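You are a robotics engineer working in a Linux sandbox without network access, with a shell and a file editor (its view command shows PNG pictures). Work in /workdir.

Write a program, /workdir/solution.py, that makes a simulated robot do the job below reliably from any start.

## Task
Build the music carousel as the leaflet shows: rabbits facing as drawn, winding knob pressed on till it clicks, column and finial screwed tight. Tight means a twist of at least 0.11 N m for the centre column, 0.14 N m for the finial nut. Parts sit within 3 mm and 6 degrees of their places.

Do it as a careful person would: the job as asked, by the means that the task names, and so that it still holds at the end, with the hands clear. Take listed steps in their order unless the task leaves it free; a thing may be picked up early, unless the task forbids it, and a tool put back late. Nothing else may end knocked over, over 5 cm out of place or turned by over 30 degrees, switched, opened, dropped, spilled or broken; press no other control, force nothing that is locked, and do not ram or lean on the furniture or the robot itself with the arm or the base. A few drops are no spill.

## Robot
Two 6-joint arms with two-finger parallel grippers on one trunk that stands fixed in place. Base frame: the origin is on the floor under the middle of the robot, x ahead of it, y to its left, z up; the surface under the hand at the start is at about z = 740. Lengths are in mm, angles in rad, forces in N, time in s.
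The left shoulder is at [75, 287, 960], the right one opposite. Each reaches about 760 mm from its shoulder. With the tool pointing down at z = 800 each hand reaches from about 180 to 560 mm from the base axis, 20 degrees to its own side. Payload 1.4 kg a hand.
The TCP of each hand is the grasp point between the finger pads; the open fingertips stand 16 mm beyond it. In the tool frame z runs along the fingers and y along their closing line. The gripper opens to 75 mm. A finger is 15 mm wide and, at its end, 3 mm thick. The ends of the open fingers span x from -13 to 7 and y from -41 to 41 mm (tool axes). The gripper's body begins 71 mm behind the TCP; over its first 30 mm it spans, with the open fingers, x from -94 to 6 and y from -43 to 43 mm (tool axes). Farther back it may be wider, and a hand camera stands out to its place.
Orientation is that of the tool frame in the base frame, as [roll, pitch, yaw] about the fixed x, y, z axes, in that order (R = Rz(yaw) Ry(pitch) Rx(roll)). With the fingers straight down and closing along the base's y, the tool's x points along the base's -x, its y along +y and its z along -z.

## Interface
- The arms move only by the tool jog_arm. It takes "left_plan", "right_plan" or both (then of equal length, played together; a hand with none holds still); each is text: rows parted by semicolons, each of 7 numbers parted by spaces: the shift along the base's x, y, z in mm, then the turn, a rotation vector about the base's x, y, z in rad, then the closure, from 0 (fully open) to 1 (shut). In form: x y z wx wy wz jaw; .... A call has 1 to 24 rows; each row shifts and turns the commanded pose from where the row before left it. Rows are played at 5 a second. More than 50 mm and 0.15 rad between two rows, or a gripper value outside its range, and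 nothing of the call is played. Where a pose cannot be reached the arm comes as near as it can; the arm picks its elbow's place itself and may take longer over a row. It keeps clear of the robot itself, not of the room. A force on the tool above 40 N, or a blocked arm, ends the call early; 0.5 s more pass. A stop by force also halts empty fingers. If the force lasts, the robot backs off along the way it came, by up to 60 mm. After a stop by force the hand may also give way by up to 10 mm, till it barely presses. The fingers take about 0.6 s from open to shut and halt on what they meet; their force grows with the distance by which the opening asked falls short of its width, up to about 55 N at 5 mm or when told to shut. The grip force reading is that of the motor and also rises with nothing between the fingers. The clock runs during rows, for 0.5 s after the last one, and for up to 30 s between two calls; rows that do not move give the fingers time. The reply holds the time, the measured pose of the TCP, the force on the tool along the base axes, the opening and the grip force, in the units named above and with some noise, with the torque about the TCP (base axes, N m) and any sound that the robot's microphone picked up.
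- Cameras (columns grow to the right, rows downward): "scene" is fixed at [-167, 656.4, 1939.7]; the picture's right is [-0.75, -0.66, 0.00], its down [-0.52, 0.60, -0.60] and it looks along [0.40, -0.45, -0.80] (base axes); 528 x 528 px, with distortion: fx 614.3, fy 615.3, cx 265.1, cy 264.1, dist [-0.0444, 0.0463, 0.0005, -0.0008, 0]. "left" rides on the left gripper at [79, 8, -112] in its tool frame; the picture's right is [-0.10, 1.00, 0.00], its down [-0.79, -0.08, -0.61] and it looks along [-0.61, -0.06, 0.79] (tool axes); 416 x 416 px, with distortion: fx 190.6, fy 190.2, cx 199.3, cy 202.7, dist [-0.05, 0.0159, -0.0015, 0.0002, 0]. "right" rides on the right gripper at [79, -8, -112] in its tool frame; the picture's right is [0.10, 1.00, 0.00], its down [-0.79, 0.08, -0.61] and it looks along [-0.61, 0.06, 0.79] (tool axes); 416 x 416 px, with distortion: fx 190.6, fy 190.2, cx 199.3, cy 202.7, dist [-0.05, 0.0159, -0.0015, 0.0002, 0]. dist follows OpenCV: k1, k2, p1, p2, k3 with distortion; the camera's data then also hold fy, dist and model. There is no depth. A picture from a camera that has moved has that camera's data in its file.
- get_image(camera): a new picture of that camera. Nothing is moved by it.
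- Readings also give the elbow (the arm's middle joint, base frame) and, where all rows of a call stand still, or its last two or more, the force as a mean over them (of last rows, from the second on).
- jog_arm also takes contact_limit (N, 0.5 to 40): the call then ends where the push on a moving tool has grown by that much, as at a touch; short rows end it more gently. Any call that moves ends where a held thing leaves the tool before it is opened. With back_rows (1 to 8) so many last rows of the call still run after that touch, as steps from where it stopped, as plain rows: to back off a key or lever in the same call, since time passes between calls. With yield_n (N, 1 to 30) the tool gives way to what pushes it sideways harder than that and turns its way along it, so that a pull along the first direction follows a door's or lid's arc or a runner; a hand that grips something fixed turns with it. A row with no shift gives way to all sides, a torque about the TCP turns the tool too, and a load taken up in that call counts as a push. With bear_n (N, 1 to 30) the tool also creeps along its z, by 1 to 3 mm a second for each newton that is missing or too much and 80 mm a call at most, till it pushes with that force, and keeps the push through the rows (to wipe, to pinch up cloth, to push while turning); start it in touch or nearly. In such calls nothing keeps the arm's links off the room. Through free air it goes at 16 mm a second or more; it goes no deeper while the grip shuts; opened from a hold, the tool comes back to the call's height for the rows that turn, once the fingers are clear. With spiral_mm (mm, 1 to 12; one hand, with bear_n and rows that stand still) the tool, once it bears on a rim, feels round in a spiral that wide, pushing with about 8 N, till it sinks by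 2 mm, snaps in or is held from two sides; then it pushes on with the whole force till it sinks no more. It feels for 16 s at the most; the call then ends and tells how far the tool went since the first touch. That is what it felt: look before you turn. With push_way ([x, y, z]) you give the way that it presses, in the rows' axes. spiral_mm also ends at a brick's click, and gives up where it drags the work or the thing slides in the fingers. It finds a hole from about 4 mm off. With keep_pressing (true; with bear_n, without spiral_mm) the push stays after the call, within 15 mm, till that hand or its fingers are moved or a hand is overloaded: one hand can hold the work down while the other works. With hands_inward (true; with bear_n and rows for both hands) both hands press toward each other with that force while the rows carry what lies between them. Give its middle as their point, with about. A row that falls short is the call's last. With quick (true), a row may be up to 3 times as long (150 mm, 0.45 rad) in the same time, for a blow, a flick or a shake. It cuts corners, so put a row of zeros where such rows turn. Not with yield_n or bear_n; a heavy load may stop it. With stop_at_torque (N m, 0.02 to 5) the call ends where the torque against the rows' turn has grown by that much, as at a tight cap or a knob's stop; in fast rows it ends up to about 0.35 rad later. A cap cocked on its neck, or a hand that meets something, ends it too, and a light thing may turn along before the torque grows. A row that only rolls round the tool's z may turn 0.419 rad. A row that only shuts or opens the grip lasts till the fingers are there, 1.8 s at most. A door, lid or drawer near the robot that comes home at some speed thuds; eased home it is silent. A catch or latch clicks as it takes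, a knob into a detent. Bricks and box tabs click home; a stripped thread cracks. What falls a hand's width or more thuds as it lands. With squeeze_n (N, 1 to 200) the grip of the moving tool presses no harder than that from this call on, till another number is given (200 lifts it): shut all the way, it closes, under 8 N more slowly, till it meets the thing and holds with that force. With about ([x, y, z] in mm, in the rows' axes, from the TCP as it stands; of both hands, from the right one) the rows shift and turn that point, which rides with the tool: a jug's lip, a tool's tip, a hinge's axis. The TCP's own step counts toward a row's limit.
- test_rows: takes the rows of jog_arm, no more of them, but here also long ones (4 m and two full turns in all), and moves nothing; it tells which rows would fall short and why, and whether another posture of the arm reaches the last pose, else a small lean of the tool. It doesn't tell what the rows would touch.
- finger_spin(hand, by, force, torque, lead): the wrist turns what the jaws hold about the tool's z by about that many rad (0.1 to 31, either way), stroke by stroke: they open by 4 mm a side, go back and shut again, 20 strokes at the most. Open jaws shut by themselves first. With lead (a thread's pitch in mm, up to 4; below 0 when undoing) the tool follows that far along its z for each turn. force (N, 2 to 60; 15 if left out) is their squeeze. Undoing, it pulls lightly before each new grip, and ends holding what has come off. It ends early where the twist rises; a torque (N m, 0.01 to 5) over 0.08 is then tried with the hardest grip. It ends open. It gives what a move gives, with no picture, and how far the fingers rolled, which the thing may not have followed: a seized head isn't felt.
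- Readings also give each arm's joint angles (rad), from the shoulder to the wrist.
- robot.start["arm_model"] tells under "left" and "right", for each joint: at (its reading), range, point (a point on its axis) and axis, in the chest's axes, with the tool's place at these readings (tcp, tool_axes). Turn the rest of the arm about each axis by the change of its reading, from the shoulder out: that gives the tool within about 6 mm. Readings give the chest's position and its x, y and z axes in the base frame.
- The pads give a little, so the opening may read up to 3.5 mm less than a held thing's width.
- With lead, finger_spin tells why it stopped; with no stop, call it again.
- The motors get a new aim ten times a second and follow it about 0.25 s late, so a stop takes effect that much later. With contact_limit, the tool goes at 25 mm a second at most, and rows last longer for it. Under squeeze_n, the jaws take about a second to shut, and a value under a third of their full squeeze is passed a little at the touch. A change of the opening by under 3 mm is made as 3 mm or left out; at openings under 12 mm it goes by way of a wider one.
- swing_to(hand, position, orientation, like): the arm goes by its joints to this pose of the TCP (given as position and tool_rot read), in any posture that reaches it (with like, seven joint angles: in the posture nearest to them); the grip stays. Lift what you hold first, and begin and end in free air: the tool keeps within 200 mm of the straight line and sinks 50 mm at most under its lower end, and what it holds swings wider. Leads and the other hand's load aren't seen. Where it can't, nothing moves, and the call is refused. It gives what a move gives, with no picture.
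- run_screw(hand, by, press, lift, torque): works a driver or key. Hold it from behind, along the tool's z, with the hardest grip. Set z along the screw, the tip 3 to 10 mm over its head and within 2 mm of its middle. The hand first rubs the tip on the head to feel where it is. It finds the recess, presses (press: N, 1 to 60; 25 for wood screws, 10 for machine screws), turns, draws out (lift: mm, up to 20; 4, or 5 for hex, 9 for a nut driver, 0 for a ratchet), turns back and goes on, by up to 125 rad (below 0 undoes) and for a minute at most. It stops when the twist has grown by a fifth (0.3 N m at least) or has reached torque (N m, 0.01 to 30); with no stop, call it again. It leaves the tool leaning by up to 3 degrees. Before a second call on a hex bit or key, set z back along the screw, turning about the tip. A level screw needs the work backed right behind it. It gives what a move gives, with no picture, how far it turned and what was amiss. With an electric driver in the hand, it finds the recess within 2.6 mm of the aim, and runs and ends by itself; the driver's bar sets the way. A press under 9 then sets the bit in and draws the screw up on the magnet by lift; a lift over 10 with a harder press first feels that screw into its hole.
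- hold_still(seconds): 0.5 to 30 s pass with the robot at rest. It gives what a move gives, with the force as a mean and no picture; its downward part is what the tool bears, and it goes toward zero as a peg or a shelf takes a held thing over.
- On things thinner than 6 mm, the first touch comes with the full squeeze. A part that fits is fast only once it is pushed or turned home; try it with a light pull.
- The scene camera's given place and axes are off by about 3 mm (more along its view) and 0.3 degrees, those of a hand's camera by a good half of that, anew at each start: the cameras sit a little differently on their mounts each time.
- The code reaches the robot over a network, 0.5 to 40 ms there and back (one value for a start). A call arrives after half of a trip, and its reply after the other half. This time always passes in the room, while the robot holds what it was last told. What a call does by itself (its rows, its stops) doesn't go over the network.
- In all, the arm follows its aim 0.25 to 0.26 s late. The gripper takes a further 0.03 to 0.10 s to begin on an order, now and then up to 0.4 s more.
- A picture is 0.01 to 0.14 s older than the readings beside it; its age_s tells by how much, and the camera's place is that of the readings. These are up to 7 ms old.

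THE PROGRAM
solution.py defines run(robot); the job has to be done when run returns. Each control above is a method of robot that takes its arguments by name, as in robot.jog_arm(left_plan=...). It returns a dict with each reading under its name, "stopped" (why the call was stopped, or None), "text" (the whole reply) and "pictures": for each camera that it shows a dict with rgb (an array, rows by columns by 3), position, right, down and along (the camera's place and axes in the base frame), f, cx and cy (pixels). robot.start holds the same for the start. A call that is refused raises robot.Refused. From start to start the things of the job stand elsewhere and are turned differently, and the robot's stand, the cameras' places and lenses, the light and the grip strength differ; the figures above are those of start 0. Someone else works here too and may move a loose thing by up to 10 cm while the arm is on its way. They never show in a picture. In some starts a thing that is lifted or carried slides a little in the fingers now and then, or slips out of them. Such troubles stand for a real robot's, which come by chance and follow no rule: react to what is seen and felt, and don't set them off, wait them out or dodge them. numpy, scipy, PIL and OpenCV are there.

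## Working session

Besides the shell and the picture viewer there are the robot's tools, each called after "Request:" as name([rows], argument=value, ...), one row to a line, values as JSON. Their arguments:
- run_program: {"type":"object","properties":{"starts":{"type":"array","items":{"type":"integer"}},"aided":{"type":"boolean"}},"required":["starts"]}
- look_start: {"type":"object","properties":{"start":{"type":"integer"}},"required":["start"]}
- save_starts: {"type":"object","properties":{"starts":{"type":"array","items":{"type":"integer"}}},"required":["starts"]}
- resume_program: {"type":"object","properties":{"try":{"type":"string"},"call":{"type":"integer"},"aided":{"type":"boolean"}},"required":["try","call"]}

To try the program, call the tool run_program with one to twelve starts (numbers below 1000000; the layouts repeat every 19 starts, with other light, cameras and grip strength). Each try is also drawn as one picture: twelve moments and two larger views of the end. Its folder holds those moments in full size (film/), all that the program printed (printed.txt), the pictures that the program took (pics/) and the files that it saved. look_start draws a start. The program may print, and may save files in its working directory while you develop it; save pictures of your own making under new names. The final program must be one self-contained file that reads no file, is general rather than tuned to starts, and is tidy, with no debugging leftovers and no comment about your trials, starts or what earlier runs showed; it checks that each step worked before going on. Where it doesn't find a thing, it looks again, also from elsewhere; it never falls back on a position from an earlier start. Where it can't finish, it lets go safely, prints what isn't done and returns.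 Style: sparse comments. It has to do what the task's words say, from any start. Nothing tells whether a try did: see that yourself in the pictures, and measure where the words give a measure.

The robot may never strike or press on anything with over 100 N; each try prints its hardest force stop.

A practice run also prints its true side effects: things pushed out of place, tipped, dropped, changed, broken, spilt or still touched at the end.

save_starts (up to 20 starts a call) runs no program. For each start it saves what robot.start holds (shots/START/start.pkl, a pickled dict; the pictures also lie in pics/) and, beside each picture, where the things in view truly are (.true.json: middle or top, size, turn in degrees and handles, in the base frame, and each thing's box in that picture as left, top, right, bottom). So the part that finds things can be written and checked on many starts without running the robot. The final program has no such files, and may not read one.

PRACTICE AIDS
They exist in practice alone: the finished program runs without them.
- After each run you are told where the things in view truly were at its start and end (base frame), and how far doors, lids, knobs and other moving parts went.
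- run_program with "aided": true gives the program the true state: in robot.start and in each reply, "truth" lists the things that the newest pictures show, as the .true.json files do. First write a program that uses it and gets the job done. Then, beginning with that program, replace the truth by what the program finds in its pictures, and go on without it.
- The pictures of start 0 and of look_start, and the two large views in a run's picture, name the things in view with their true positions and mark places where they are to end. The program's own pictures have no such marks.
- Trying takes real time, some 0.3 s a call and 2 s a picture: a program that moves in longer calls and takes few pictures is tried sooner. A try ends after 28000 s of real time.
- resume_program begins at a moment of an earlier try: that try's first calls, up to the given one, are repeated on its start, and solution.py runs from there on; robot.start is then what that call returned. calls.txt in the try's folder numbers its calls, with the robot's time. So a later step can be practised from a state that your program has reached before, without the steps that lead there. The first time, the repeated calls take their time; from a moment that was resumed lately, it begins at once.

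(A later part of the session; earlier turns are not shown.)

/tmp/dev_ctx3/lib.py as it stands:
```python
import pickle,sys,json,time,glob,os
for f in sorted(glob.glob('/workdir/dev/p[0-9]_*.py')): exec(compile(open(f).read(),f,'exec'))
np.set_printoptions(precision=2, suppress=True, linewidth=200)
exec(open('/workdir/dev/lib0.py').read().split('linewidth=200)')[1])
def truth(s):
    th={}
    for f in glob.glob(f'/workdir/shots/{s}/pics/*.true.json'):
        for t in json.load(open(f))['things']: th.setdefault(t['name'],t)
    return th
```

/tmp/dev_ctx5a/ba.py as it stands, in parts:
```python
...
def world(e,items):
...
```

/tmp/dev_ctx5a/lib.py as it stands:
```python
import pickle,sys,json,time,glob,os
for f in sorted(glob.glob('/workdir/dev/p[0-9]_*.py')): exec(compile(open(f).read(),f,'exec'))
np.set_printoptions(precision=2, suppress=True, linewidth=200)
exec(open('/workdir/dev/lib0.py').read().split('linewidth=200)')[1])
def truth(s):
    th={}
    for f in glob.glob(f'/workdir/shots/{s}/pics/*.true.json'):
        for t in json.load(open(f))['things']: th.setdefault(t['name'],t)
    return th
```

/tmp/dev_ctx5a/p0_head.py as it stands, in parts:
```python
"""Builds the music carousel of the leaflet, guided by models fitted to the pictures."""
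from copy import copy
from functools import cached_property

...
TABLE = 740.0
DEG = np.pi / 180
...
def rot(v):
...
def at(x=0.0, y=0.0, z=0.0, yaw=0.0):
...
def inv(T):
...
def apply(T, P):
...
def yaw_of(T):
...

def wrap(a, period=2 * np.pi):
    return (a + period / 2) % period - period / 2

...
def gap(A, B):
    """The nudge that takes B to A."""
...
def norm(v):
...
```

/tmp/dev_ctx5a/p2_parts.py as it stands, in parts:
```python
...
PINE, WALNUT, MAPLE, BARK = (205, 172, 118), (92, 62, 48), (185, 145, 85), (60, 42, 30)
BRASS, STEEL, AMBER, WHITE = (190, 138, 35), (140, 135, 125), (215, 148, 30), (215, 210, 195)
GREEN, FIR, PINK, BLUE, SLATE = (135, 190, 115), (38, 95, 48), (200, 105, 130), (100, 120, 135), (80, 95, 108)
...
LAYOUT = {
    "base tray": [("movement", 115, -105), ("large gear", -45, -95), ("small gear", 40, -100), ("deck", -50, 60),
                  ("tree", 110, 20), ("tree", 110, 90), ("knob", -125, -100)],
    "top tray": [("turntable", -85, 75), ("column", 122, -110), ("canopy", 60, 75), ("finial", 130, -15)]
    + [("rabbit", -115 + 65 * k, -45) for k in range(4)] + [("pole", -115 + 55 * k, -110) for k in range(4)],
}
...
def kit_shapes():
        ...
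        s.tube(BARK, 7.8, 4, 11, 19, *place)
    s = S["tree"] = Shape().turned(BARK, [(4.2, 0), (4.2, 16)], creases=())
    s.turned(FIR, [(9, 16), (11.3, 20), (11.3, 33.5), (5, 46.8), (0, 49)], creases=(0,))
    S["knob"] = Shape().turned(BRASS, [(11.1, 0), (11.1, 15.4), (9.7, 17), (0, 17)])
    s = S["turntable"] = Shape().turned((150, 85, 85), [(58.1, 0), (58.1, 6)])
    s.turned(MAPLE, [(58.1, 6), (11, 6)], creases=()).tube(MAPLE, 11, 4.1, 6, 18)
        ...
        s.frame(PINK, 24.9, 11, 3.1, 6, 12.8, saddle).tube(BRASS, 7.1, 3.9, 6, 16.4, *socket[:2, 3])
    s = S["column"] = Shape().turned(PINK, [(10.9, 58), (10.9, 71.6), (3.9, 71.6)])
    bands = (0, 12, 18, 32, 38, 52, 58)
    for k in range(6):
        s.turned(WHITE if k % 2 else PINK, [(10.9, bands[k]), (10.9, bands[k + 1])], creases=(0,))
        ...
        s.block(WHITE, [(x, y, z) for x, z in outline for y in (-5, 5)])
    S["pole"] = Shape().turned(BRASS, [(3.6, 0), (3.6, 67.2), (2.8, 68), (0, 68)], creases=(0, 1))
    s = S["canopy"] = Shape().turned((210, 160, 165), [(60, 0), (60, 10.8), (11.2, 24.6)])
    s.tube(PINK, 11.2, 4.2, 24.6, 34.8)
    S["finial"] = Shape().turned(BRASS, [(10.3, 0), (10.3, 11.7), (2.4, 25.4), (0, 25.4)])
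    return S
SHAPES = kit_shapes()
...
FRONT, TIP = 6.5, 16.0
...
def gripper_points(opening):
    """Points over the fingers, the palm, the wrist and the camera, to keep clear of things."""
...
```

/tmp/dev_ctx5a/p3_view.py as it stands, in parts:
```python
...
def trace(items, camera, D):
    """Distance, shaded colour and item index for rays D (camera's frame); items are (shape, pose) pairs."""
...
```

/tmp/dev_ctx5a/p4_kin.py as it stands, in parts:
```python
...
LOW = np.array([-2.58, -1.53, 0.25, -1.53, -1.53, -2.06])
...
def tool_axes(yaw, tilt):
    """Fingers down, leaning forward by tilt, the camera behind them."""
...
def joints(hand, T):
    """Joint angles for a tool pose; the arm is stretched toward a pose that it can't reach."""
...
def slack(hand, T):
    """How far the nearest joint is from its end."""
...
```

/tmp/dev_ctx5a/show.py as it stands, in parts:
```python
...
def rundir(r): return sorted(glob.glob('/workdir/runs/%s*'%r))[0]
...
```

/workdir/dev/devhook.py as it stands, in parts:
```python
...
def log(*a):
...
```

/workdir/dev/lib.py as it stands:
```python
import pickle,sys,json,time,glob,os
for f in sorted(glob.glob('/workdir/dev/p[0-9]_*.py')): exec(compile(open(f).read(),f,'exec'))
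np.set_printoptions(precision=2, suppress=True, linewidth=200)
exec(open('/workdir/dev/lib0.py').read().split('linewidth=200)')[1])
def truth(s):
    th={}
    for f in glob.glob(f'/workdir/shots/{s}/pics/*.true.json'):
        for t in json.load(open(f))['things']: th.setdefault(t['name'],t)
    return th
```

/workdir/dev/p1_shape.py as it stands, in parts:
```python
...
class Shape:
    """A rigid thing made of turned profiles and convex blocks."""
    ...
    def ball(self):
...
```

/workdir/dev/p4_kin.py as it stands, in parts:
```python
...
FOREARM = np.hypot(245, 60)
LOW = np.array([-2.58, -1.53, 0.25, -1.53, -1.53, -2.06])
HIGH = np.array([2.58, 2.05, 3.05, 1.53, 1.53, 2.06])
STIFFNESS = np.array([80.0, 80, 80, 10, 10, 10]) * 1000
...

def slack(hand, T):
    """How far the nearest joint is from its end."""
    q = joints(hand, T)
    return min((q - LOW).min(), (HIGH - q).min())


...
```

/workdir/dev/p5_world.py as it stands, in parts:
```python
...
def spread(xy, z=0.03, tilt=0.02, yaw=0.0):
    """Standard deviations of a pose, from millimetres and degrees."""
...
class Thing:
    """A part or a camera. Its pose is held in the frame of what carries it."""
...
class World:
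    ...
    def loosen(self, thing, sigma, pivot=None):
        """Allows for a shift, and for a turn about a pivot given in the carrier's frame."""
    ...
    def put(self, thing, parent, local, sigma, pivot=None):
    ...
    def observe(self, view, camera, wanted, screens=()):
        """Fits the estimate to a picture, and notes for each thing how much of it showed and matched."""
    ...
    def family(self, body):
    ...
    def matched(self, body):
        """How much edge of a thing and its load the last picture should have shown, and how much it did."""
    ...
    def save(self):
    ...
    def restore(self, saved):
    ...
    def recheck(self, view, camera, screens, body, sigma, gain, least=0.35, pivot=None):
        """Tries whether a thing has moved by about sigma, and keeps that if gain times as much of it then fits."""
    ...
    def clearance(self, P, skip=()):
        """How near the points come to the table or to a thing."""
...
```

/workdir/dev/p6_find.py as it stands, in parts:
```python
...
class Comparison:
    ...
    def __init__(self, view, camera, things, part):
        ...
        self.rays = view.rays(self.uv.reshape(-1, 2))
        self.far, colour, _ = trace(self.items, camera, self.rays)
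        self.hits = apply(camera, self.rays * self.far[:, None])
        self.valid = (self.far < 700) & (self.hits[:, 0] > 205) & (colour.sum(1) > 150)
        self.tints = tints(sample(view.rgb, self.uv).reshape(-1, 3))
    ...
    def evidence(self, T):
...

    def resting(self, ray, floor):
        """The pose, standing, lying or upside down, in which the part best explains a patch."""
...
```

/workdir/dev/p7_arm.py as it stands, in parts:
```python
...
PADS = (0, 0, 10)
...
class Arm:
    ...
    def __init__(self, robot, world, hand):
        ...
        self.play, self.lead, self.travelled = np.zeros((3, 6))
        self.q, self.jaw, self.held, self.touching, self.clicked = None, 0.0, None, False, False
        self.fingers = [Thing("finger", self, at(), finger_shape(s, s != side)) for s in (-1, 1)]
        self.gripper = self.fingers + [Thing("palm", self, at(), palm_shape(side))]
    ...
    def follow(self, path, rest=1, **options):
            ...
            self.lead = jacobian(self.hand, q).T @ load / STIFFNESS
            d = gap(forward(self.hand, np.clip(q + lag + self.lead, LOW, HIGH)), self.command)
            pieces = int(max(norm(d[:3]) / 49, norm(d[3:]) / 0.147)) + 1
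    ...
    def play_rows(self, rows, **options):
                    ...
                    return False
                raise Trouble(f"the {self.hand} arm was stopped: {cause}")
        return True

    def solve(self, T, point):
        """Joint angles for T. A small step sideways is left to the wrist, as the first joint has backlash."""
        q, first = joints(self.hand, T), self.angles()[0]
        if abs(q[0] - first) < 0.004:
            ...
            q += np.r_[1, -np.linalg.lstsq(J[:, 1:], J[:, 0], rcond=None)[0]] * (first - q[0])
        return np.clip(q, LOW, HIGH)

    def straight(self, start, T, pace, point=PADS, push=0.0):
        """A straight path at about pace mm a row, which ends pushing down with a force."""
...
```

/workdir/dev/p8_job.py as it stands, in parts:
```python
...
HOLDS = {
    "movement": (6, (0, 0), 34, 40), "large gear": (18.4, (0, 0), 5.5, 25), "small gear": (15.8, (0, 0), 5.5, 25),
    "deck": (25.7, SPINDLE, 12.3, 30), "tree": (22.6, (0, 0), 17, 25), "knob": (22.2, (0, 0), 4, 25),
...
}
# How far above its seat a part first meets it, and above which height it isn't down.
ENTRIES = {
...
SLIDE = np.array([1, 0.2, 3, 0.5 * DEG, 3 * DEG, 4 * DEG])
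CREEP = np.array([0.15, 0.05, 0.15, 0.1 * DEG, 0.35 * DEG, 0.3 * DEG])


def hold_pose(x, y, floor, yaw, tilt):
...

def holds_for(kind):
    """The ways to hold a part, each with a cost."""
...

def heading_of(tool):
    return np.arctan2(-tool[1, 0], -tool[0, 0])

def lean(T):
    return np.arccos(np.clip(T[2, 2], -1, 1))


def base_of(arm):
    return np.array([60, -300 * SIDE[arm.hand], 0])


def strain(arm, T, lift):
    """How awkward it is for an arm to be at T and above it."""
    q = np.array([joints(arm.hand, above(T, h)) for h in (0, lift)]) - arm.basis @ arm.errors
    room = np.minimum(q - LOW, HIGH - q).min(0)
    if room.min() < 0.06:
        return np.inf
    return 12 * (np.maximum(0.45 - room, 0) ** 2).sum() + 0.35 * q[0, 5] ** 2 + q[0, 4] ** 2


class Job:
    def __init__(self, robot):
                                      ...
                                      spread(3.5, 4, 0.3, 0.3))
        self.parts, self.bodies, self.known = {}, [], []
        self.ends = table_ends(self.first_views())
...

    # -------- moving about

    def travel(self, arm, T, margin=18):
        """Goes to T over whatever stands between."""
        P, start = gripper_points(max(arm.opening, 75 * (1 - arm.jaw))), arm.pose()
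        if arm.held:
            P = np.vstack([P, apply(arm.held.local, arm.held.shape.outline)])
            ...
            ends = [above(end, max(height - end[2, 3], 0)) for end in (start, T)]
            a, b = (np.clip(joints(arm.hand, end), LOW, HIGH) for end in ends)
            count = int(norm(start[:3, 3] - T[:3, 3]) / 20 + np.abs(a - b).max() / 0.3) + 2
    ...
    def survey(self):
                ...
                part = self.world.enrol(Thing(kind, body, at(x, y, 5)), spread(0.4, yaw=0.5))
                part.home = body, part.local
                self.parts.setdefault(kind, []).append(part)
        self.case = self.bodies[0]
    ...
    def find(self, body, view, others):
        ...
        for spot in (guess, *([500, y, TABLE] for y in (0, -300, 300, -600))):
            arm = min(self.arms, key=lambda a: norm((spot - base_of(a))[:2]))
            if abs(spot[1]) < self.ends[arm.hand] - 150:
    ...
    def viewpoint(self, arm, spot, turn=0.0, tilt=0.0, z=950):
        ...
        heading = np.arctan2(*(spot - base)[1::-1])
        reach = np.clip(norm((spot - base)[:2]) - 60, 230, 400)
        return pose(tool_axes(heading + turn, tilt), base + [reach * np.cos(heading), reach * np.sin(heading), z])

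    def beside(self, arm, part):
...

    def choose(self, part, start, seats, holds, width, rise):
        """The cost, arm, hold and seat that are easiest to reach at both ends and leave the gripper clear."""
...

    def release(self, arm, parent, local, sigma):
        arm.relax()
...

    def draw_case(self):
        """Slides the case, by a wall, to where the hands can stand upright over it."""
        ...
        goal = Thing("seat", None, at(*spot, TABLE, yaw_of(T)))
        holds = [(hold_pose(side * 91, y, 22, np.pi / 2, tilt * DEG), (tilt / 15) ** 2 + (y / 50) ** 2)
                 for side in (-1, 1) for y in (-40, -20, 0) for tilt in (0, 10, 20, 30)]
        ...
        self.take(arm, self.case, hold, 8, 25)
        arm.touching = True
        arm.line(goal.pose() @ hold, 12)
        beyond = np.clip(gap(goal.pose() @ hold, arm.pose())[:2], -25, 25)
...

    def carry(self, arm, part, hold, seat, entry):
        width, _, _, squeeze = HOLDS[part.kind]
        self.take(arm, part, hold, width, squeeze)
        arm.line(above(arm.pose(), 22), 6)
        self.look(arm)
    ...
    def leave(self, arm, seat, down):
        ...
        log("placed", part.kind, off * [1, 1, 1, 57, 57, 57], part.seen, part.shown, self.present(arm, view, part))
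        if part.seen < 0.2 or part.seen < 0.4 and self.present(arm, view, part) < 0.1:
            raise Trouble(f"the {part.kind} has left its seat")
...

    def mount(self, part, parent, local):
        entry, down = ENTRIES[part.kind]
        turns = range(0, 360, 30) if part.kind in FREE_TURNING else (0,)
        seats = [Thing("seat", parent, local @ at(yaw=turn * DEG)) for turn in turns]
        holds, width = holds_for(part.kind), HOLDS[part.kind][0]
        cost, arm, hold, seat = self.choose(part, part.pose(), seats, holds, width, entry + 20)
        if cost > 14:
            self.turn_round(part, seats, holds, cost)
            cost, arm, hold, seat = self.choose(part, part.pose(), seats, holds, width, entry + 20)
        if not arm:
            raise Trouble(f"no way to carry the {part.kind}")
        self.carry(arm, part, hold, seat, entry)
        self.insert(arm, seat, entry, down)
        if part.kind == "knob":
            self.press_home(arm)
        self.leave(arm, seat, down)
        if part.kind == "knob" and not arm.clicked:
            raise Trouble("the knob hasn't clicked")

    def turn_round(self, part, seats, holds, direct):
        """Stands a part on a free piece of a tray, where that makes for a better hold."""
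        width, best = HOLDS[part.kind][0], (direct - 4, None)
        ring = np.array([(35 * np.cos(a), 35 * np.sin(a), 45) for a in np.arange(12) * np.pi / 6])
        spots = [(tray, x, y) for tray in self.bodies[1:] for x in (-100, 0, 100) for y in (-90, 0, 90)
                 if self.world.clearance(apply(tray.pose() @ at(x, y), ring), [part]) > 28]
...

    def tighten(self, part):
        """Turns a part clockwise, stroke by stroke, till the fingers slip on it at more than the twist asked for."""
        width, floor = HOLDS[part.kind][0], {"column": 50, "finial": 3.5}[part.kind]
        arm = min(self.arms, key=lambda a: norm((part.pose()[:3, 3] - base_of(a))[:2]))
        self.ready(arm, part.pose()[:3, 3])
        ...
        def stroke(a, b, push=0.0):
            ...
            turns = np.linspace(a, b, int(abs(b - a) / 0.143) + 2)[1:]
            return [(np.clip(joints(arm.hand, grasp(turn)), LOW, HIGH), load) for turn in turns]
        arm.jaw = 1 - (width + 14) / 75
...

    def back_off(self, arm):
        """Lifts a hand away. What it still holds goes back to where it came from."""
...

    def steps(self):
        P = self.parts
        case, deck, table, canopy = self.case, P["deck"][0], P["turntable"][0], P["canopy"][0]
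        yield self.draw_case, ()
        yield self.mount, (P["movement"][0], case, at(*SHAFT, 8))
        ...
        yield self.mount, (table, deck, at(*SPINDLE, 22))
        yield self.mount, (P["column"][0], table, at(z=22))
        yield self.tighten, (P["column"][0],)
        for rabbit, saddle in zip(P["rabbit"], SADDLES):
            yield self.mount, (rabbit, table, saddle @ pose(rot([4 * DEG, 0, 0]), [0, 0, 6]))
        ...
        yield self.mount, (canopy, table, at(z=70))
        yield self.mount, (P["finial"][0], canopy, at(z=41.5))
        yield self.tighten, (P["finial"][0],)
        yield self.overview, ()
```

```bash
cd /workdir && cp -r dev /tmp/dev_ctx6a
python - <<'E'
import re
def sub(f,a,b,n=1):
    s=open(f).read(); assert s.count(a)>=1,(f,a); assert n==0 or s.count(a)==n,(f,a,s.count(a)); open(f,'w').write(s.replace(a,b))
f='dev/p0_head.py'
sub(f,'from copy import copy\n','from collections import namedtuple\nfrom copy import copy\n')
sub(f,'''def wrap(a,''','''def lean(T):
    return np.arccos(np.clip(T[2, 2], -1, 1))


def above(T, height):
    return at(z=height) @ T


def upright(T):
    return at(*T[:3, 3], yaw_of(T))


def wrap(a,''')
f='dev/p4_kin.py'
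sub(f,'''LOW = np.array([-2.58, -1.53, 0.25, -1.53, -1.53, -2.06])
HIGH = np.array([2.58, 2.05, 3.05, 1.53, 1.53, 2.06])''','''LOW = np.array([-2.5, -1.45, 0.45, -1.45, -1.45, -1.98])
HIGH = np.array([2.5, 1.97, 2.97, 1.45, 1.45, 1.98])''')
sub(f,'''def slack(hand, T):
    """How far the nearest joint is from its end."""
    q = joints(hand, T)
    return min((q - LOW).min(), (HIGH - q).min())
''','''def reach(hand, T, point=(0, 0, 0)):
    """Joint angles within their range. Where the arm falls short, the tool leans outward about its point."""
    q, pivot = joints(hand, T), at(*apply(T, point))
    step = pivot @ pose(rot([0.01 * np.sin(q[0]), -0.01 * np.cos(q[0]), 0]), np.zeros(3)) @ inv(pivot)
    for _ in range(70):
        if q[2] >= LOW[2] and q[3] <= HIGH[3]:
            break
        T = step @ T
        q = joints(hand, T)
    return np.clip(q, LOW, HIGH)
''')
f='dev/p7_arm.py'
sub(f,'np.clip(q + lag + self.lead, LOW, HIGH)','np.clip(q + lag + self.lead, LOW - 0.07, HIGH + 0.07)')
sub(f,'q, first = joints(self.hand, T), self.angles()[0]','q, first = reach(self.hand, T, point), self.angles()[0]')
sub(f,'''        return np.clip(q, LOW, HIGH)

    def straight''','''        return q

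    def straight''')
sub(f,'''        self.q, self.jaw, self.held, self.touching, self.clicked = None, 0.0, None, False, False
''','''        self.q, self.held, self.width, self.jaw = None, None, 0.0, 0.0
        self.touching = self.clicked = False
''')
sub(f,'''                raise Trouble(f"the {self.hand} arm was stopped: {cause}")
''','''            if self.held and (self.opening < self.width / 2 or "left the tool" in str(cause)):
                part, self.held = self.held, None
                self.world.put(part, None, part.pose(), np.zeros(6))
                raise Trouble(f"the {part.kind} has slipped out")
            if cause:
                raise Trouble(f"the {self.hand} arm was stopped: {cause}")
''')
f='dev/p2_parts.py'
sub(f,'''[(4.2, 0), (4.2, 16)], creases=())
    s.turned(FIR, [(9, 16), (11.3, 20), (11.3, 33.5), (5, 46.8), (0, 49)], creases=(0,))''','''[(0, 0), (4.2, 0), (4.2, 16)], creases=())
    s.turned(FIR, [(4.2, 16), (9, 16), (11.3, 20), (11.3, 33.5), (5, 46.8), (0, 49)], creases=(1,))''')
sub(f,'''    S["knob"] = Shape().turned(BRASS, [(11.1, 0), (11.1, 15.4), (9.7, 17), (0, 17)])
''','''    s = S["knob"] = Shape().turned(BRASS, [(3, 0), (11.1, 0), (11.1, 15.4), (9.7, 17), (0, 17)])
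    s.turned(BARK, [(0, 0), (3, 0)], creases=())
''')
sub(f,'''[(10.9, 58), (10.9, 71.6), (3.9, 71.6)])
''','''[(10.9, 58), (10.9, 71.6), (3.9, 71.6)])
    s.turned(PINK, [(0, 0), (10.9, 0)], creases=())
''')
sub(f,'[(3.6, 0), (3.6, 67.2), (2.8, 68), (0, 68)], creases=(0, 1))','[(0, 0), (3.6, 0), (3.6, 67.2), (2.8, 68), (0, 68)], creases=(1, 2))')
sub(f,'[(10.3, 0), (10.3, 11.7), (2.4, 25.4), (0, 25.4)])','[(0, 0), (10.3, 0), (10.3, 11.7), (2.4, 25.4), (0, 25.4)])')
E
python - <<'E'
s=open('/workdir/dev/p8_job.py').read()
def sub(a,b):
    global s
    assert s.count(a)==1,(a,s.count(a)); s=s.replace(a,b)
def between(a,b,new):
    global s
    i=s.index(a); j=s.index(b,i); s=s[:i]+new+s[j:]
sub('''    "movement": (6, (0, 0), 34, 40), "large gear"''','''    "case": (8, (91, 0), 22, 25),
    "movement": (6, (0, 0), 34, 40), "large gear"''')
sub('''# How far above its seat a part first''','''# How a part that lies on its side is held: its width there, and how far along its axis.
SIDE_HOLDS = {"movement": (6, 45), "tree": (22.6, 27), "knob": (22.2, 9), "column": (21.8, 58), "rabbit": (36.5, 23.5),
              "pole": (7.2, 54), "finial": (20.6, 6)}
# How far above its seat a part first''')
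sub('''0.35 * DEG, 0.3 * DEG])
''','''0.35 * DEG, 0.3 * DEG])
Way = namedtuple("Way", "cost arm hold seat", defaults=(np.inf, None, None, None))
''')
between('def holds_for(kind):','def heading_of','''def lies(T):
    return lean(T) > 50 * DEG


def width_of(kind, T):
    return (SIDE_HOLDS if lies(T) else HOLDS)[kind][0]


def holds_for(kind, T):
    """The ways to hold a part that is at T, each with a cost."""
    _, (x, y), floor, _ = HOLDS[kind]
    if kind == "case":
        return [(hold_pose(side * x, y, floor, np.pi / 2, tilt * DEG), (tilt / 15) ** 2 + (y / 50) ** 2)
                for side in (-1, 1) for y in (-40, -20, 0) for tilt in (0, 10, 20, 30)]
    if lies(T):
        x, y, z = apply(T, [0, 0, SIDE_HOLDS[kind][1]])
        floor = max(apply(T, SHAPES[kind].outline)[:, 2].min() + 1, z - 7)
        return [(inv(T) @ hold_pose(x, y, floor, np.arctan2(T[1, 2], T[0, 2]) + yaw, tilt * DEG), (tilt / 30) ** 2)
                for yaw in (0, np.pi) for tilt in (-38, -32, -15, 0, 15, 28, 34)]
    yaws, shifts = ((0, 180), (0, -5, 5)) if kind == "rabbit" else (range(0, 360, 15), (0,))
    return [(hold_pose(x + shift, y, floor, yaw * DEG, tilt * DEG), (tilt / 14) ** 2 + (shift / 8) ** 2)
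            for yaw in yaws for shift in shifts for tilt in range(-28, 43, 7)]


def turned(parent, local, step=30):
    """A seat, turned every way about its axis."""
    return [Thing("seat", parent, local @ at(yaw=turn * DEG)) for turn in range(0, 360, step)]


''')
between('def lean(T):','def base_of','')
between('    q = np.array([joints(arm.hand, above(T, h))','class Job','''    q = np.array([joints(arm.hand, above(T, h)) for h in (0, lift)])
    room = np.minimum(q - LOW, HIGH - q).min(0)
    if room.min() < 0.01:
        return np.inf
    return 12 * (np.maximum(0.37 - room, 0) ** 2).sum() + 0.35 * q[0, 5] ** 2 + q[0, 4] ** 2


''')
sub('a, b = (np.clip(joints(arm.hand, end), LOW, HIGH) for end in ends)','a, b = (reach(arm.hand, end, PADS) for end in ends)')
sub('''    # -------- moving about

''','''    # -------- moving about

    def nearest(self, spot):
        return min(self.arms, key=lambda arm: norm((spot - base_of(arm))[:2]))

''')
sub('arm = min(self.arms, key=lambda a: norm((spot - base_of(a))[:2]))','arm = self.nearest(spot)')
sub('arm = min(self.arms, key=lambda a: norm((part.pose()[:3, 3] - base_of(a))[:2]))','arm = self.nearest(part.pose()[:3, 3])')
sub('''                part.home = body, part.local
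''','')
sub('''        reach = np.clip(norm((spot - base)[:2]) - 60, 230, 400)
        return pose(tool_axes(heading + turn, tilt), base + [reach * np.cos(heading), reach * np.sin(heading), z])
''','''        out = np.clip(norm((spot - base)[:2]) - 60, 190, 400)
        T = pose(tool_axes(heading + turn, tilt), base + [out * np.cos(heading), out * np.sin(heading), z])
        while self.world.clearance(apply(T, gripper_points(75))) < 25:
            T = above(T, 10)
        return T
''')
between('    def choose(self','    def release','''    def choose(self, part, start, seats, rise):
        """The arm, hold and seat that are easiest to reach at both ends and leave the gripper clear."""
        ways, best, width = [], Way(), width_of(part.kind, start)
        for hold, cost in holds_for(part.kind, start):
            for arm in self.arms:
                first = cost + strain(arm, start @ hold, 60)
                if first < np.inf:
                    ways += [Way(first + 1.5 * strain(arm, seat.pose() @ hold, rise), arm, hold, seat)
                             for seat in seats]
        wide, narrow = gripper_points(width + 14), gripper_points(width + 6)
        for way in sorted(ways, key=lambda way: way.cost)[:300]:
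            if way.cost >= best.cost:
                break
            room = min(self.world.clearance(apply(above(T @ way.hold, h), P), [part])
                       for T, P in ((start, wide), (way.seat.pose(), narrow)) for h in (3 * lies(T), 15))
            cost = way.cost + 3 * max(4 - room, 0) + 0.05 * max(12 - room, 0) * (room > 6)
            if cost < best.cost and room > 0.5:
                best = way._replace(cost=cost)
        return best

    def take(self, arm, part, hold):
        def goal(height=0.0):
            return above(part.pose() @ hold, height)
        width, outline = width_of(part.kind, part.pose()), apply(part.pose(), part.shape.outline) - goal()[:3, 3]
        clear = outline[np.hypot(*outline.T[:2]) < 50, 2].max() + TIP
        self.ready(arm, part.pose()[:3, 3])
        arm.jaw = 1 - (width + 14) / 75
        self.travel(arm, goal(clear + 30))
        self.world.loosen(part, spread(1, yaw=1))
        view = self.look(arm)
        log("seen", part.kind, part.seen, part.shown, self.present(arm, view, part))
        if part.seen < 0.4 and not self.world.recheck(view, arm.camera, arm.gripper, part, spread(6, yaw=10), 1.6):
            if self.present(arm, view, part) < (0.3 if part.seen < 0.15 else 0):
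                raise Trouble(f"the {part.kind} isn't where it was")
        if strain(arm, goal(), 10) == np.inf:
            raise Trouble(f"the {part.kind} is out of reach")
        self.settle(arm, lambda: goal(clear + 4), PADS, 3.5, 10)
        self.align(arm, lambda: goal(0.5), PADS, 1.4)
        arm.grip(0, HOLDS[part.kind][3])
        if abs(arm.opening - width + 1) > 3:
            raise Trouble(f"the {part.kind} isn't between the fingers")
        self.world.loosen(part, spread(0.7, tilt=1 if part.kind == "pole" else 0.2, yaw=1))
        arm.look()
        local, planned = inv(arm.pose()) @ part.pose(), inv(hold)
        log("grip", arm.opening, width, gap(local, planned) * [1, 1, 1, 57, 57, 57], part.seen)
        local = pose(rot(gap(local, planned)[3:] * [0, 1, 0]) @ planned[:3, :3], local[:3, 3])
        local[1, 3] = planned[1, 3]
        self.origin = Thing("seat", part.parent, part.local)
        self.world.put(part, arm, local, np.array([0.3, 0.2, 0.3, 0.5 * DEG, 0.8 * DEG, 1.0 * DEG]), PADS)
        arm.held, arm.width = part, arm.opening

''')
sub('self.parts, self.bodies, self.known = {}, [], []','self.parts, self.bodies, self.known, self.origin = {}, [], [], None')
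between('        holds = [(hold_pose(side * 91','        arm.touching = True\n        arm.line(goal.pose() @ hold, 12)','''        _, arm, hold, _ = self.choose(self.case, T, [goal], 40)
        if not arm:
            raise Trouble("the case is out of reach")
        self.take(arm, self.case, hold)
''')
between('    def carry(self','        arm.line(above(arm.pose(), 22), 6)','''    def carry(self, part, way, entry):
        _, arm, hold, seat = way
        log("way", part.kind, way.cost, arm.hand, [(np.arcsin((T @ hold)[2, 0]) / -DEG, joints(arm.hand, T @ hold))
                                                    for T in (part.pose(), seat.pose())])
        self.take(arm, part, hold)
''')
between('    def mount(self','    def tighten','''    def mount(self, part, parent, local):
        entry, down = ENTRIES[part.kind]
        seats = turned(parent, local, 30 if part.kind in FREE_TURNING else 360)
        if lies(part.pose()) and part.kind not in ("knob", "finial"):
            self.put_by(part, self.plan(part, self.stands(part), 30))
        way = self.plan(part, seats, entry + 20)
        self.carry(part, way, entry)
        self.insert(way.arm, way.seat, entry, down)
        if part.kind == "knob":
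            self.press_home(way.arm)
        self.leave(way.arm, way.seat, down)
        if part.kind == "knob" and not way.arm.clicked:
            raise Trouble("the knob hasn't clicked")

    def screw_on(self, part, parent, local):
        now = inv(parent.pose()) @ part.pose()
        off = now[:3, 3] - local[:3, 3]
        if norm(off[:2]) < 2.5 and -9 < off[2] < 2.5 and lean(now) < 7 * DEG:
            self.world.put(part, parent, above(local, off[2]), spread(0.5, 1, 0.5))
        else:
            self.mount(part, parent, local)
        self.tighten(part)

''')
between('    def back_off(self','    def steps','''    def free_spots(self, part):
        """The free pieces of the trays, the handiest first."""
        disc = np.array([(u * np.cos(a), u * np.sin(a), 12) for a in np.arange(16) * np.pi / 8
                         for u in np.linspace(5, part.shape.ball[1] + 8, 5)])
        spots = [(tray, at(x, y, 5)) for tray in self.bodies[1:] for x in range(-100, 101, 25)
                 for y in range(-90, 91, 30)]

        def effort(tray, spot):
            places = (tray.pose() @ spot)[:3, 3], part.pose()[:3, 3]
            return min(sum(norm((place - base_of(arm))[:2]) for place in places) for arm in self.arms)
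        found = []
        for tray, spot in sorted(spots, key=lambda s: effort(*s)):
            if (all(other is not tray or norm(U - spot) > 60 for other, U in found) and len(found) < 5
                    and self.world.clearance(apply(tray.pose() @ spot, disc), [part]) > 5):
                found.append((tray, spot))
        return found

    def stands(self, part):
        """Where a part can be stood upright: in an empty cup, or on a free piece of a tray."""
        spots = [(tray, at(x, y, 5)) for tray in self.bodies[1:] for kind, x, y in LAYOUT[tray.kind] if kind == part.kind
                 and self.world.clearance(apply(tray.pose(), [[x, y, 25]]), [part]) > 3]
        if part.kind not in ("tree", "pole"):
            spots = self.free_spots(part)
        return [seat for tray, spot in spots for seat in turned(tray, spot, 20)]

    def plan(self, part, seats, rise):
        """The way to carry a part to one of the seats. Where that helps, the part is first put down turned."""
        direct = self.choose(part, part.pose(), seats, rise)
        best = Way(direct.cost - 4)
        for tray, spot in self.free_spots(part)[:3] if direct.cost > 14 else ():
            T = pose(part.pose()[:3, :3], np.zeros(3))
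            T[:3, 3] = -np.r_[apply(T, part.shape.ball[0])[:2], apply(T, part.shape.outline)[:, 2].min()]
            for stand in turned(tray, spot, 20):
                stand.local = stand.local @ T
                first = self.choose(part, part.pose(), [stand], 30)
                if first.cost < best.cost:
                    total = first.cost + self.choose(part, stand.pose(), seats, rise).cost
                    best = first._replace(cost=total) if total < best.cost else best
        if best.arm:
            self.put_by(part, best)
            direct = self.choose(part, part.pose(), seats, rise)
        if not direct.arm:
            raise Trouble(f"there is no way to carry the {part.kind}")
        return direct

    def put_by(self, part, way):
        self.carry(part, way, 12)
        self.put_down(way.arm, way.seat)
        arm = way.arm
        arm.line(above(arm.pose(), 45), 9)
        self.look(arm)

    def put_down(self, arm, seat):
        try:
            self.insert(arm, seat, 13, 3)
        finally:
            if arm.held:
                self.release(arm, seat.parent, seat.local, spread(2, 0.5, 1, 4))

    def back_off(self, arm):
        """Lifts a hand away. What it still holds goes back to where it came from."""
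        arm.touching = False
        if arm.held is self.case:
            self.set_down_case(arm)
        elif arm.held:
            arm.line(above(arm.pose(), 15), 5)
            self.travel(arm, above(self.origin.pose() @ inv(arm.held.local), 32))
            self.look(arm)
            self.put_down(arm, self.origin)
        elif arm.jaw == 1:
            arm.grip(arm.opening + 10)
        if self.world.clearance(apply(arm.pose(), gripper_points(arm.opening))) < 30:
            arm.line(above(arm.pose(), 50), 9)

    def sighted(self, arm, view, part, T):
        """Whether a part that a picture seems to show at T is borne out from two more sides."""
        saved, middle = self.world.save(), apply(T, part.shape.ball[0])
        self.world.put(part, None, T, spread(4, 2, 4, 6), middle)
        self.world.observe(view, arm.camera, [part], arm.gripper)
        for turn in (0.6, -0.6):
            self.travel(arm, self.viewpoint(arm, middle + [0, 0, 0], turn, 0, middle[2] + 75))
            self.world.loosen(part, spread(1.5, 1, 2, 3), apply(part.pose(), part.shape.ball[0]))
            view = self.look(arm)
            log("sighted", part.kind, part.pose()[:3, 3], lean(part.pose()) / DEG, part.seen, part.shown,
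                self.present(arm, view, part))
            if part.seen + self.present(arm, view, part) < 0.5:
                self.world.restore(saved)
                return False
        return True

    def seek(self, part):
        """Looks for a part: where it was last, then farther and farther off."""
        last, tried = part.pose(), []
        self.world.put(part, None, at(), np.zeros(6))
        spots = [np.array([x, y, TABLE]) for x in (290, 430, 560) for y in range(-640, 641, 160)]
        for spot in sorted([last[:3, 3]] * 2 + spots, key=lambda spot: norm((spot - last[:3, 3])[:2])):
            arm = self.nearest(spot)
            if abs(spot[1]) < self.ends[arm.hand] - 100:
                self.ready(arm, spot)
                arm.jaw = 0.0
                self.travel(arm, self.viewpoint(arm, spot, 0.7 * (len(tried) % 2), 0, 880))
                view = self.look(arm)
                T = Comparison(view, arm.camera.pose(), self.world.things + arm.gripper, part).likeliest(last)
                tried.append(spot)
                if T is not None and self.sighted(arm, view, part, T):
                    if lies(part.pose()) and (part.kind not in SIDE_HOLDS or lean(part.pose()) > 130 * DEG):
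                        raise Trouble(f"the {part.kind} has turned over")
                    return
        self.world.put(part, None, last, np.zeros(6))
        raise Trouble(f"the {part.kind} can't be found")

    def recover(self, part):
        """Frees the hands, and finds the case, the trays and the part anew."""
        for arm in self.arms:
            self.back_off(arm)
        view = self.overview()
        for body in self.bodies:
            self.world.observe(view, self.scene, self.world.family(body))
            shown, seen = self.world.matched(body)
            log("check", body.kind, shown, seen)
            if seen < 0.4 * shown + 10:
                self.find(body, view, [])
        if part is not self.case:
            self.seek(part)

    def attempt(self, step, part, *place):
        for tries in range(5):
            try:
                if tries:
                    self.recover(part)
                return step(part, *place)
            except Trouble as trouble:
                log("TROUBLE", trouble)
                if tries == 4:
                    raise

''')
sub('def draw_case(self):','def draw_case(self, case):')
sub('yield self.draw_case, ()','yield self.draw_case, (case,)')
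sub('''        yield self.mount, (P["column"][0], table, at(z=22))
        yield self.tighten, (P["column"][0],)
''','''        yield self.screw_on, (P["column"][0], table, at(z=22))
''')
sub('''        yield self.mount, (P["finial"][0], canopy, at(z=41.5))
        yield self.tighten, (P["finial"][0],)
        yield self.overview, ()''','''        yield self.screw_on, (P["finial"][0], canopy, at(z=41.5))''')
sub('(np.clip(joints(arm.hand, grasp(turn)), LOW, HIGH), load)','(reach(arm.hand, grasp(turn), PADS), load)')
sub('if part.seen < 0.2 or part.seen < 0.4 and self.present(arm, view, part) < 0.1:','if part.seen < 0.4 and part.seen + self.present(arm, view, part) < 0.4:')
open('/workdir/dev/p8_job.py','w').write(s)
s=open('/workdir/dev/p6_find.py').read()
sub('''        self.far, colour, _ = trace(self.items, camera, self.rays)''','''        self.far, colour, who = trace(self.items, camera, self.rays)''')
sub('''        self.valid = (self.far < 700) & (self.hits[:, 0] > 205) & (colour.sum(1) > 150)''','''        on_table = (self.hits[:, 0] > 205) & ((self.hits[:, 0] < 660) | (who >= 0))
        self.valid = (self.far < 700) & on_table & (colour.sum(1) > 150)''')
i=s.index('    def resting(self')
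s=s[:i]+'''    def resting(self, ray, floor, last):
        """The pose, standing, lying or upside down, in which the part best explains a patch, with its merit."""
        eye, (middle, radius) = self.camera[:3, 3], self.shape.ball
        P, guesses = self.shape.outline, []
        for tip, handicap in ((0, 1), (0.5, 0.95), (-0.5, 0.95), (1, 0.8)):
            for yaw in np.arange(0, 360, 15) * DEG:
                R = rot([0, 0, yaw + yaw_of(last)]) @ rot([tip * np.pi, 0, 0])
                centre = eye + ray * (floor - ((P - middle) @ R[2]).min() - eye[2]) / ray[2]
                T = pose(R, centre - R @ middle)
                guesses.append((self.evidence(T).sum(), handicap + 0.05 * np.cos(yaw) * (tip == 0), T))
        results = []
        for score, handicap, T in sorted(guesses, key=lambda g: -g[0] * g[1])[:8]:
            for step in (0.3, 0.15, 0.15, 0.07, 0.04):
                pivot = at(*apply(T, middle))
                tries = [pivot @ at(x * radius, y * radius, 0, yaw) @ inv(pivot) @ T
                         for x, y, yaw in np.vstack([np.eye(3), -np.eye(3)]) * step]
                score, T = max([(score, T)] + [(self.evidence(U).sum(), U) for U in tries], key=lambda g: g[0])
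            results.append((score * handicap, T))
        return max(results, key=lambda g: g[0])

    def likeliest(self, last):
        """Where the picture shows the part, if anywhere."""
        patches = sorted(self.patches(), key=lambda patch: -patch[2])[:4]
        guesses = [(1.3 * self.evidence(last).sum(), last)] + [self.resting(*patch[:2], last) for patch in patches]
        for score, T in sorted(guesses, key=lambda g: -g[0]):
            log("  guess", score, T[:3, 3], lean(T) / DEG, len(self.evidence(T)))
            if score > 4 and self.evidence(T).mean() > 0.25:
                return T
        return None
'''
open('/workdir/dev/p6_find.py','w').write(s)
E
sed -n '/def draw_case/,/def set_down_case/p' dev/p8_job.py | head -40; python dev/build.py; ls runs/025_start2/ck* runs/024_start7/ck9* runs/024_start1/ck*| tr '\n' ' '; tail -3 runs/024_start7/calls.txt | cut -c1-100
```

```text
    def draw_case(self, case):
        """Slides the case, by a wall, to where the hands can stand upright over it."""
        T, trays = self.case.pose(), self.bodies[1:]
        outline = self.case.shape.outline[::3] * [1, 1, 0] + [0, 0, 8]

        def effort(p):
            far = [min(max(norm((tray.pose()[:3, 3] - base_of(arm))[:2]) - 450, 0) ** 2 / 4
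                       + max(norm(p - base_of(arm)[:2]) - 385, 0) ** 2 for arm in self.arms) for tray in trays]
            return far[0] + 2 * far[1] + 3 * norm(p - T[:2, 3])
        spots = [np.array([x, y]) for x in np.arange(335, 470, 15) for y in T[1, 3] + np.arange(-120, 121, 10)]
        for spot in sorted(spots, key=effort):
            if effort(spot) > effort(T[:2, 3]) - 1500:
                return
            if all(self.world.clearance(apply(at(*(spot + u * (T[:2, 3] - spot)), TABLE, yaw_of(T)), outline)
                                        + [0, 0, 2], [self.case]) > 9 for u in (0, 0.2, 0.4, 0.6)):
                break
        log("spot", spot)
        goal = Thing("seat", None, at(*spot, TABLE, yaw_of(T)))
        _, arm, hold, _ = self.choose(self.case, T, [goal], 40)
        if not arm:
            raise Trouble("the case is out of reach")
        self.take(arm, self.case, hold)
        arm.touching = True
        arm.line(goal.pose() @ hold, 12)
        beyond = np.clip(gap(goal.pose() @ hold, arm.pose())[:2], -25, 25)
        arm.line(at(*beyond) @ goal.pose() @ hold, 8)
        self.set_down_case(arm)
        arm.line(above(arm.pose(), 70), 14)
        self.look(arm)
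        log("case", self.case.pose()[:3, 3], yaw_of(self.case.pose()) / DEG, self.case.seen)

    def set_down_case(self, arm):
runs/024_start1/ck00_4.pkl runs/024_start1/ck01_23.pkl runs/024_start1/ck02_51.pkl runs/024_start1/ck03_78.pkl runs/024_start1/ck04_105.pkl runs/024_start1/ck05_125.pkl runs/024_start1/ck06_148.pkl runs/024_start1/ck07_175.pkl runs/024_start1/ck08_208.pkl runs/024_start1/ck09_240.pkl runs/024_start1/ck10_264.pkl runs/024_start1/ck11_368.pkl runs/024_start1/ck12_391.pkl runs/024_start1/ck13_418.pkl runs/024_start1/ck14_448.pkl runs/024_start1/ck15_477.pkl runs/024_start1/ck16_503.pkl runs/024_start1/ck17_528.pkl runs/024_start1/ck18_555.pkl runs/024_start1/ck19_614.pkl runs/024_start1/ck20_647.pkl runs/024_start1/ck21_694.pkl runs/024_start1/ck22_904.pkl runs/024_start1/ck23_907.pkl runs/024_start7/ck98_581.pkl runs/025_start2/ck00_4.pkl runs/025_start2/ck01_45.pkl runs/025_start2/ck02_74.pkl runs/025_start2/ck03_100.pkl runs/025_start2/ck04_122.pkl runs/025_start2/ck98_153.pkl 582 905.3 s get_image
583 905.3 s get_image
584 905.3 s get_image
```

```bash
cd /workdir && cat > dev/ck.py <<'E'
__name__='x'
exec(open('/workdir/dev/show.py').read())
def log(*a): pass
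class Un(pickle.Unpickler):
    def persistent_load(s, p): return None if p == 'rec' else SHAPES[p[6:]] if p.startswith('shape:') else globals()[p]
def load(r,k): return Un(open(glob.glob(rundir(r)+'/ck%02d_*'%k)[0],'rb')).load()
E
cat > dev/pl.py <<'E'
# pl.py RUN : planner on lying parts
exec(open('/workdir/dev/ck.py').read())
from multiprocessing import Pool
def one(a):
    k,kind,seed=a
    job=load(sys.argv[1],k); rng=np.random.default_rng(seed)
    step,(part,parent,local)=[s for s in job.steps() if s[1][0].kind==kind and s[1][0].parent.kind.endswith('tray')][0]
    home=part.pose()
    while True:
        R=rot([0,0,rng.uniform(0,6.28)])@rot([rng.choice([-1,1])*np.pi/2,0,0]); P=part.shape.outline@R.T
        c=home[:3,3]+np.r_[rng.normal(size=2)*35,0]; T=pose(R,[*(c[:2]-(R@part.shape.ball[0])[:2]),TABLE+5.3-P[:,2].min()])
        if job.world.clearance(apply(T,part.shape.outline)+[0,0,2],[part])>1: break
    job.world.put(part,None,T,np.zeros(6)); out=[]
    def tilt(U): return round(np.arcsin(U[2,0])/-DEG)
    def put_by(part,way):
        out.append((round(way.cost,1),way.arm.hand[0],tilt(part.pose()@way.hold),tilt(way.seat.pose()@way.hold),'L' if lies(way.seat.pose()) else 'U')); job.world.put(part,way.seat.parent,way.seat.local,np.zeros(6))
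    class Done(Exception): pass
    def carry(part,way,entry): put_by(part,way); raise Done
    job.put_by=put_by; job.carry=carry; t=time.time()
    try: step(part,parent,local)
    except Done: pass
    except Trouble as e: out.append(str(e))
    return kind,c[:2].round(),round(np.arctan2(R[1,2],R[0,2])/DEG),[tuple(map(lambda v:float(v) if isinstance(v,np.floating) else v,o)) if type(o)==tuple else o for o in out],'%.0fs'%(time.time()-t)
J=[(k,kind,s) for k,kind in ((1,'movement'),(5,'tree'),(7,'knob'),(9,'column'),(11,'rabbit'),(15,'pole'),(20,'finial')) for s in range(int(sys.argv[2])) if len(sys.argv)<4 or kind in sys.argv[3:]]
with Pool(8) as p:
    for r in p.imap(one,J): print(*r)
E
nproc; OMP_NUM_THREADS=1 OPENBLAS_NUM_THREADS=1 python dev/pl.py 025_start6 5
```

```text
2Traceback (most recent call last):
  File "/workdir/dev/pl.py", line 26, in <module>
    for r in p.imap(one,J): print(*r)
             ~~~~~~^^^^^^^
    raise value
    put(task)
    ~~~^^^^^^
    self._send_bytes(_ForkingPickler.dumps(obj))
                     ~~~~~~~~~~~~~~~~~~~~~^^^^^
    cls(buf, protocol).dump(obj)
    ~~~~~~~~~~~~~~~~~~~~~~~^^^^^
_pickle.PicklingError: Can't pickle <function one at 0x7fd1aae937e0>: import of module 'x' failed
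```

```bash
cd /workdir && sed -i 's/^with Pool(8) as p:/if 1:/; s/p.imap(one,J)/map(one,J)/' dev/pl.py && OMP_NUM_THREADS=1 timeout 550 python dev/pl.py 025_start6 5
```

```text
movement [412. 212.] 139 [(3.1, 'l', 34, -56, 'U'), (0.0, 'l', 0, 0, 'U')] 0s
movement [401. 162.] 94 [(3.2, 'l', -32, 58, 'U'), (0.9, 'l', 0, 0, 'U')] 0s
movement [429. 197.] -54 [(3.6, 'l', 0, 0, 'L'), (2.8, 'l', -32, 58, 'U'), (0.1, 'l', 0, 0, 'U')] 1s
movement [505. 216.] -33 ['there is no way to carry the movement'] 0s
movement [447. 231.] -111 [(4.1, 'l', 34, -56, 'U'), (0.0, 'l', 0, 0, 'U')] 0s
tree [536. 215.] 139 ['there is no way to carry the tree'] 1s
tree [525. 165.] 94 [(14.5, 'l', 28, 28, 'L'), (3.0, 'l', -38, 52, 'U'), (0.3, 'l', 7, 7, 'U')] 4s
tree [499. 125.] -176 [(4.1, 'l', 0, 0, 'L'), (2.7, 'l', -38, 52, 'U'), (0.3, 'l', 7, 7, 'U')] 3s
tree [529. 191.] 121 [(4.3, 'l', 0, 0, 'L'), (2.6, 'l', -38, 52, 'U'), (0.3, 'l', 7, 7, 'U')] 4s
tree [572. 234.] -111 ['there is no way to carry the tree'] 2s
knob [415. 449.] 139 [(9.3, 'l', -32, 58, 'U')] 0s
knob [404. 400.] 94 [(8.4, 'l', -32, 58, 'U')] 0s
knob [378. 360.] -176 [(13.6, 'l', 34, -56, 'U')] 0s
knob [407. 426.] 121 [(8.8, 'l', -32, 58, 'U')] 0s
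knob [393. 424.] 129 [(8.9, 'l', -32, 58, 'U')] 0s
column [ 420. -394.] 23 ['there is no way to carry the column'] 1s
column [ 442. -534.] -169 [(4.7, 'r', 28, -62, 'U'), (2.6, 'r', 21, 21, 'U')] 0s
column [ 393. -525.] -176 [(4.6, 'r', 28, -62, 'U'), (2.6, 'r', 21, 21, 'U')] 0s
column [ 400. -510.] 124 [(4.5, 'r', 28, -62, 'U'), (2.6, 'r', 21, 21, 'U')] 0s
column [ 340. -401.] -96 [(1.6, 'r', -32, 58, 'U'), (1.0, 'r', 14, 14, 'U')] 0s
rabbit [ 426. -220.] 172 [(12.5, 'r', 0, 0, 'L'), (6.5, 'r', -38, 52, 'U'), (7.2, 'r', -7, -7, 'U'), (2.3, 'r', -14, -14, 'U')] 13s
rabbit [ 506. -294.] -169 [(7.7, 'r', 0, 0, 'L'), (6.5, 'r', -38, 52, 'U'), (7.2, 'r', -7, -7, 'U'), (2.3, 'r', -14, -14, 'U')] 14s
rabbit [ 511. -210.] -54 [(9.1, 'r', 0, 0, 'L'), (7.6, 'r', -38, 52, 'U'), (7.2, 'r', -7, -7, 'U'), (2.3, 'r', -14, -14, 'U')] 14s
rabbit [ 587. -191.] -33 [(14.6, 'r', 15, 15, 'L'), (7.4, 'r', -38, 52, 'U'), (7.2, 'r', -7, -7, 'U'), (2.3, 'r', -14, -14, 'U')] 13s
rabbit [ 440. -222.] 154 [(8.7, 'r', 0, 0, 'L'), (6.6, 'r', -38, 52, 'U'), (7.2, 'r', -7, -7, 'U'), (2.3, 'r', -14, -14, 'U')] 12s
pole [ 428. -194.] 139 ['there is no way to carry the pole'] 2s
pole [ 417. -243.] 94 [(4.7, 'r', 0, 0, 'L'), (2.9, 'r', -32, 58, 'U'), (0.3, 'r', 7, 7, 'U')] 3s
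pole [ 391. -283.] -176 ['there is no way to carry the pole'] 1s
pole [ 420. -218.] 121 ['there is no way to carry the pole'] 2s
pole [ 464. -175.] -111 ['there is no way to carry the pole'] 1s
finial [ 526. -438.] 139 [(4.4, 'r', 28, -62, 'U')] 0s
finial [ 515. -487.] 94 [(2.8, 'r', -15, 75, 'U')] 0s
finial [ 489. -527.] -176 [(4.7, 'r', 28, -62, 'U')] 0s
finial [ 496. -512.] 124 [(4.7, 'r', 28, -62, 'U')] 0s
finial [ 562. -418.] -111 [(1.9, 'r', -15, 75, 'U')] 0s
```

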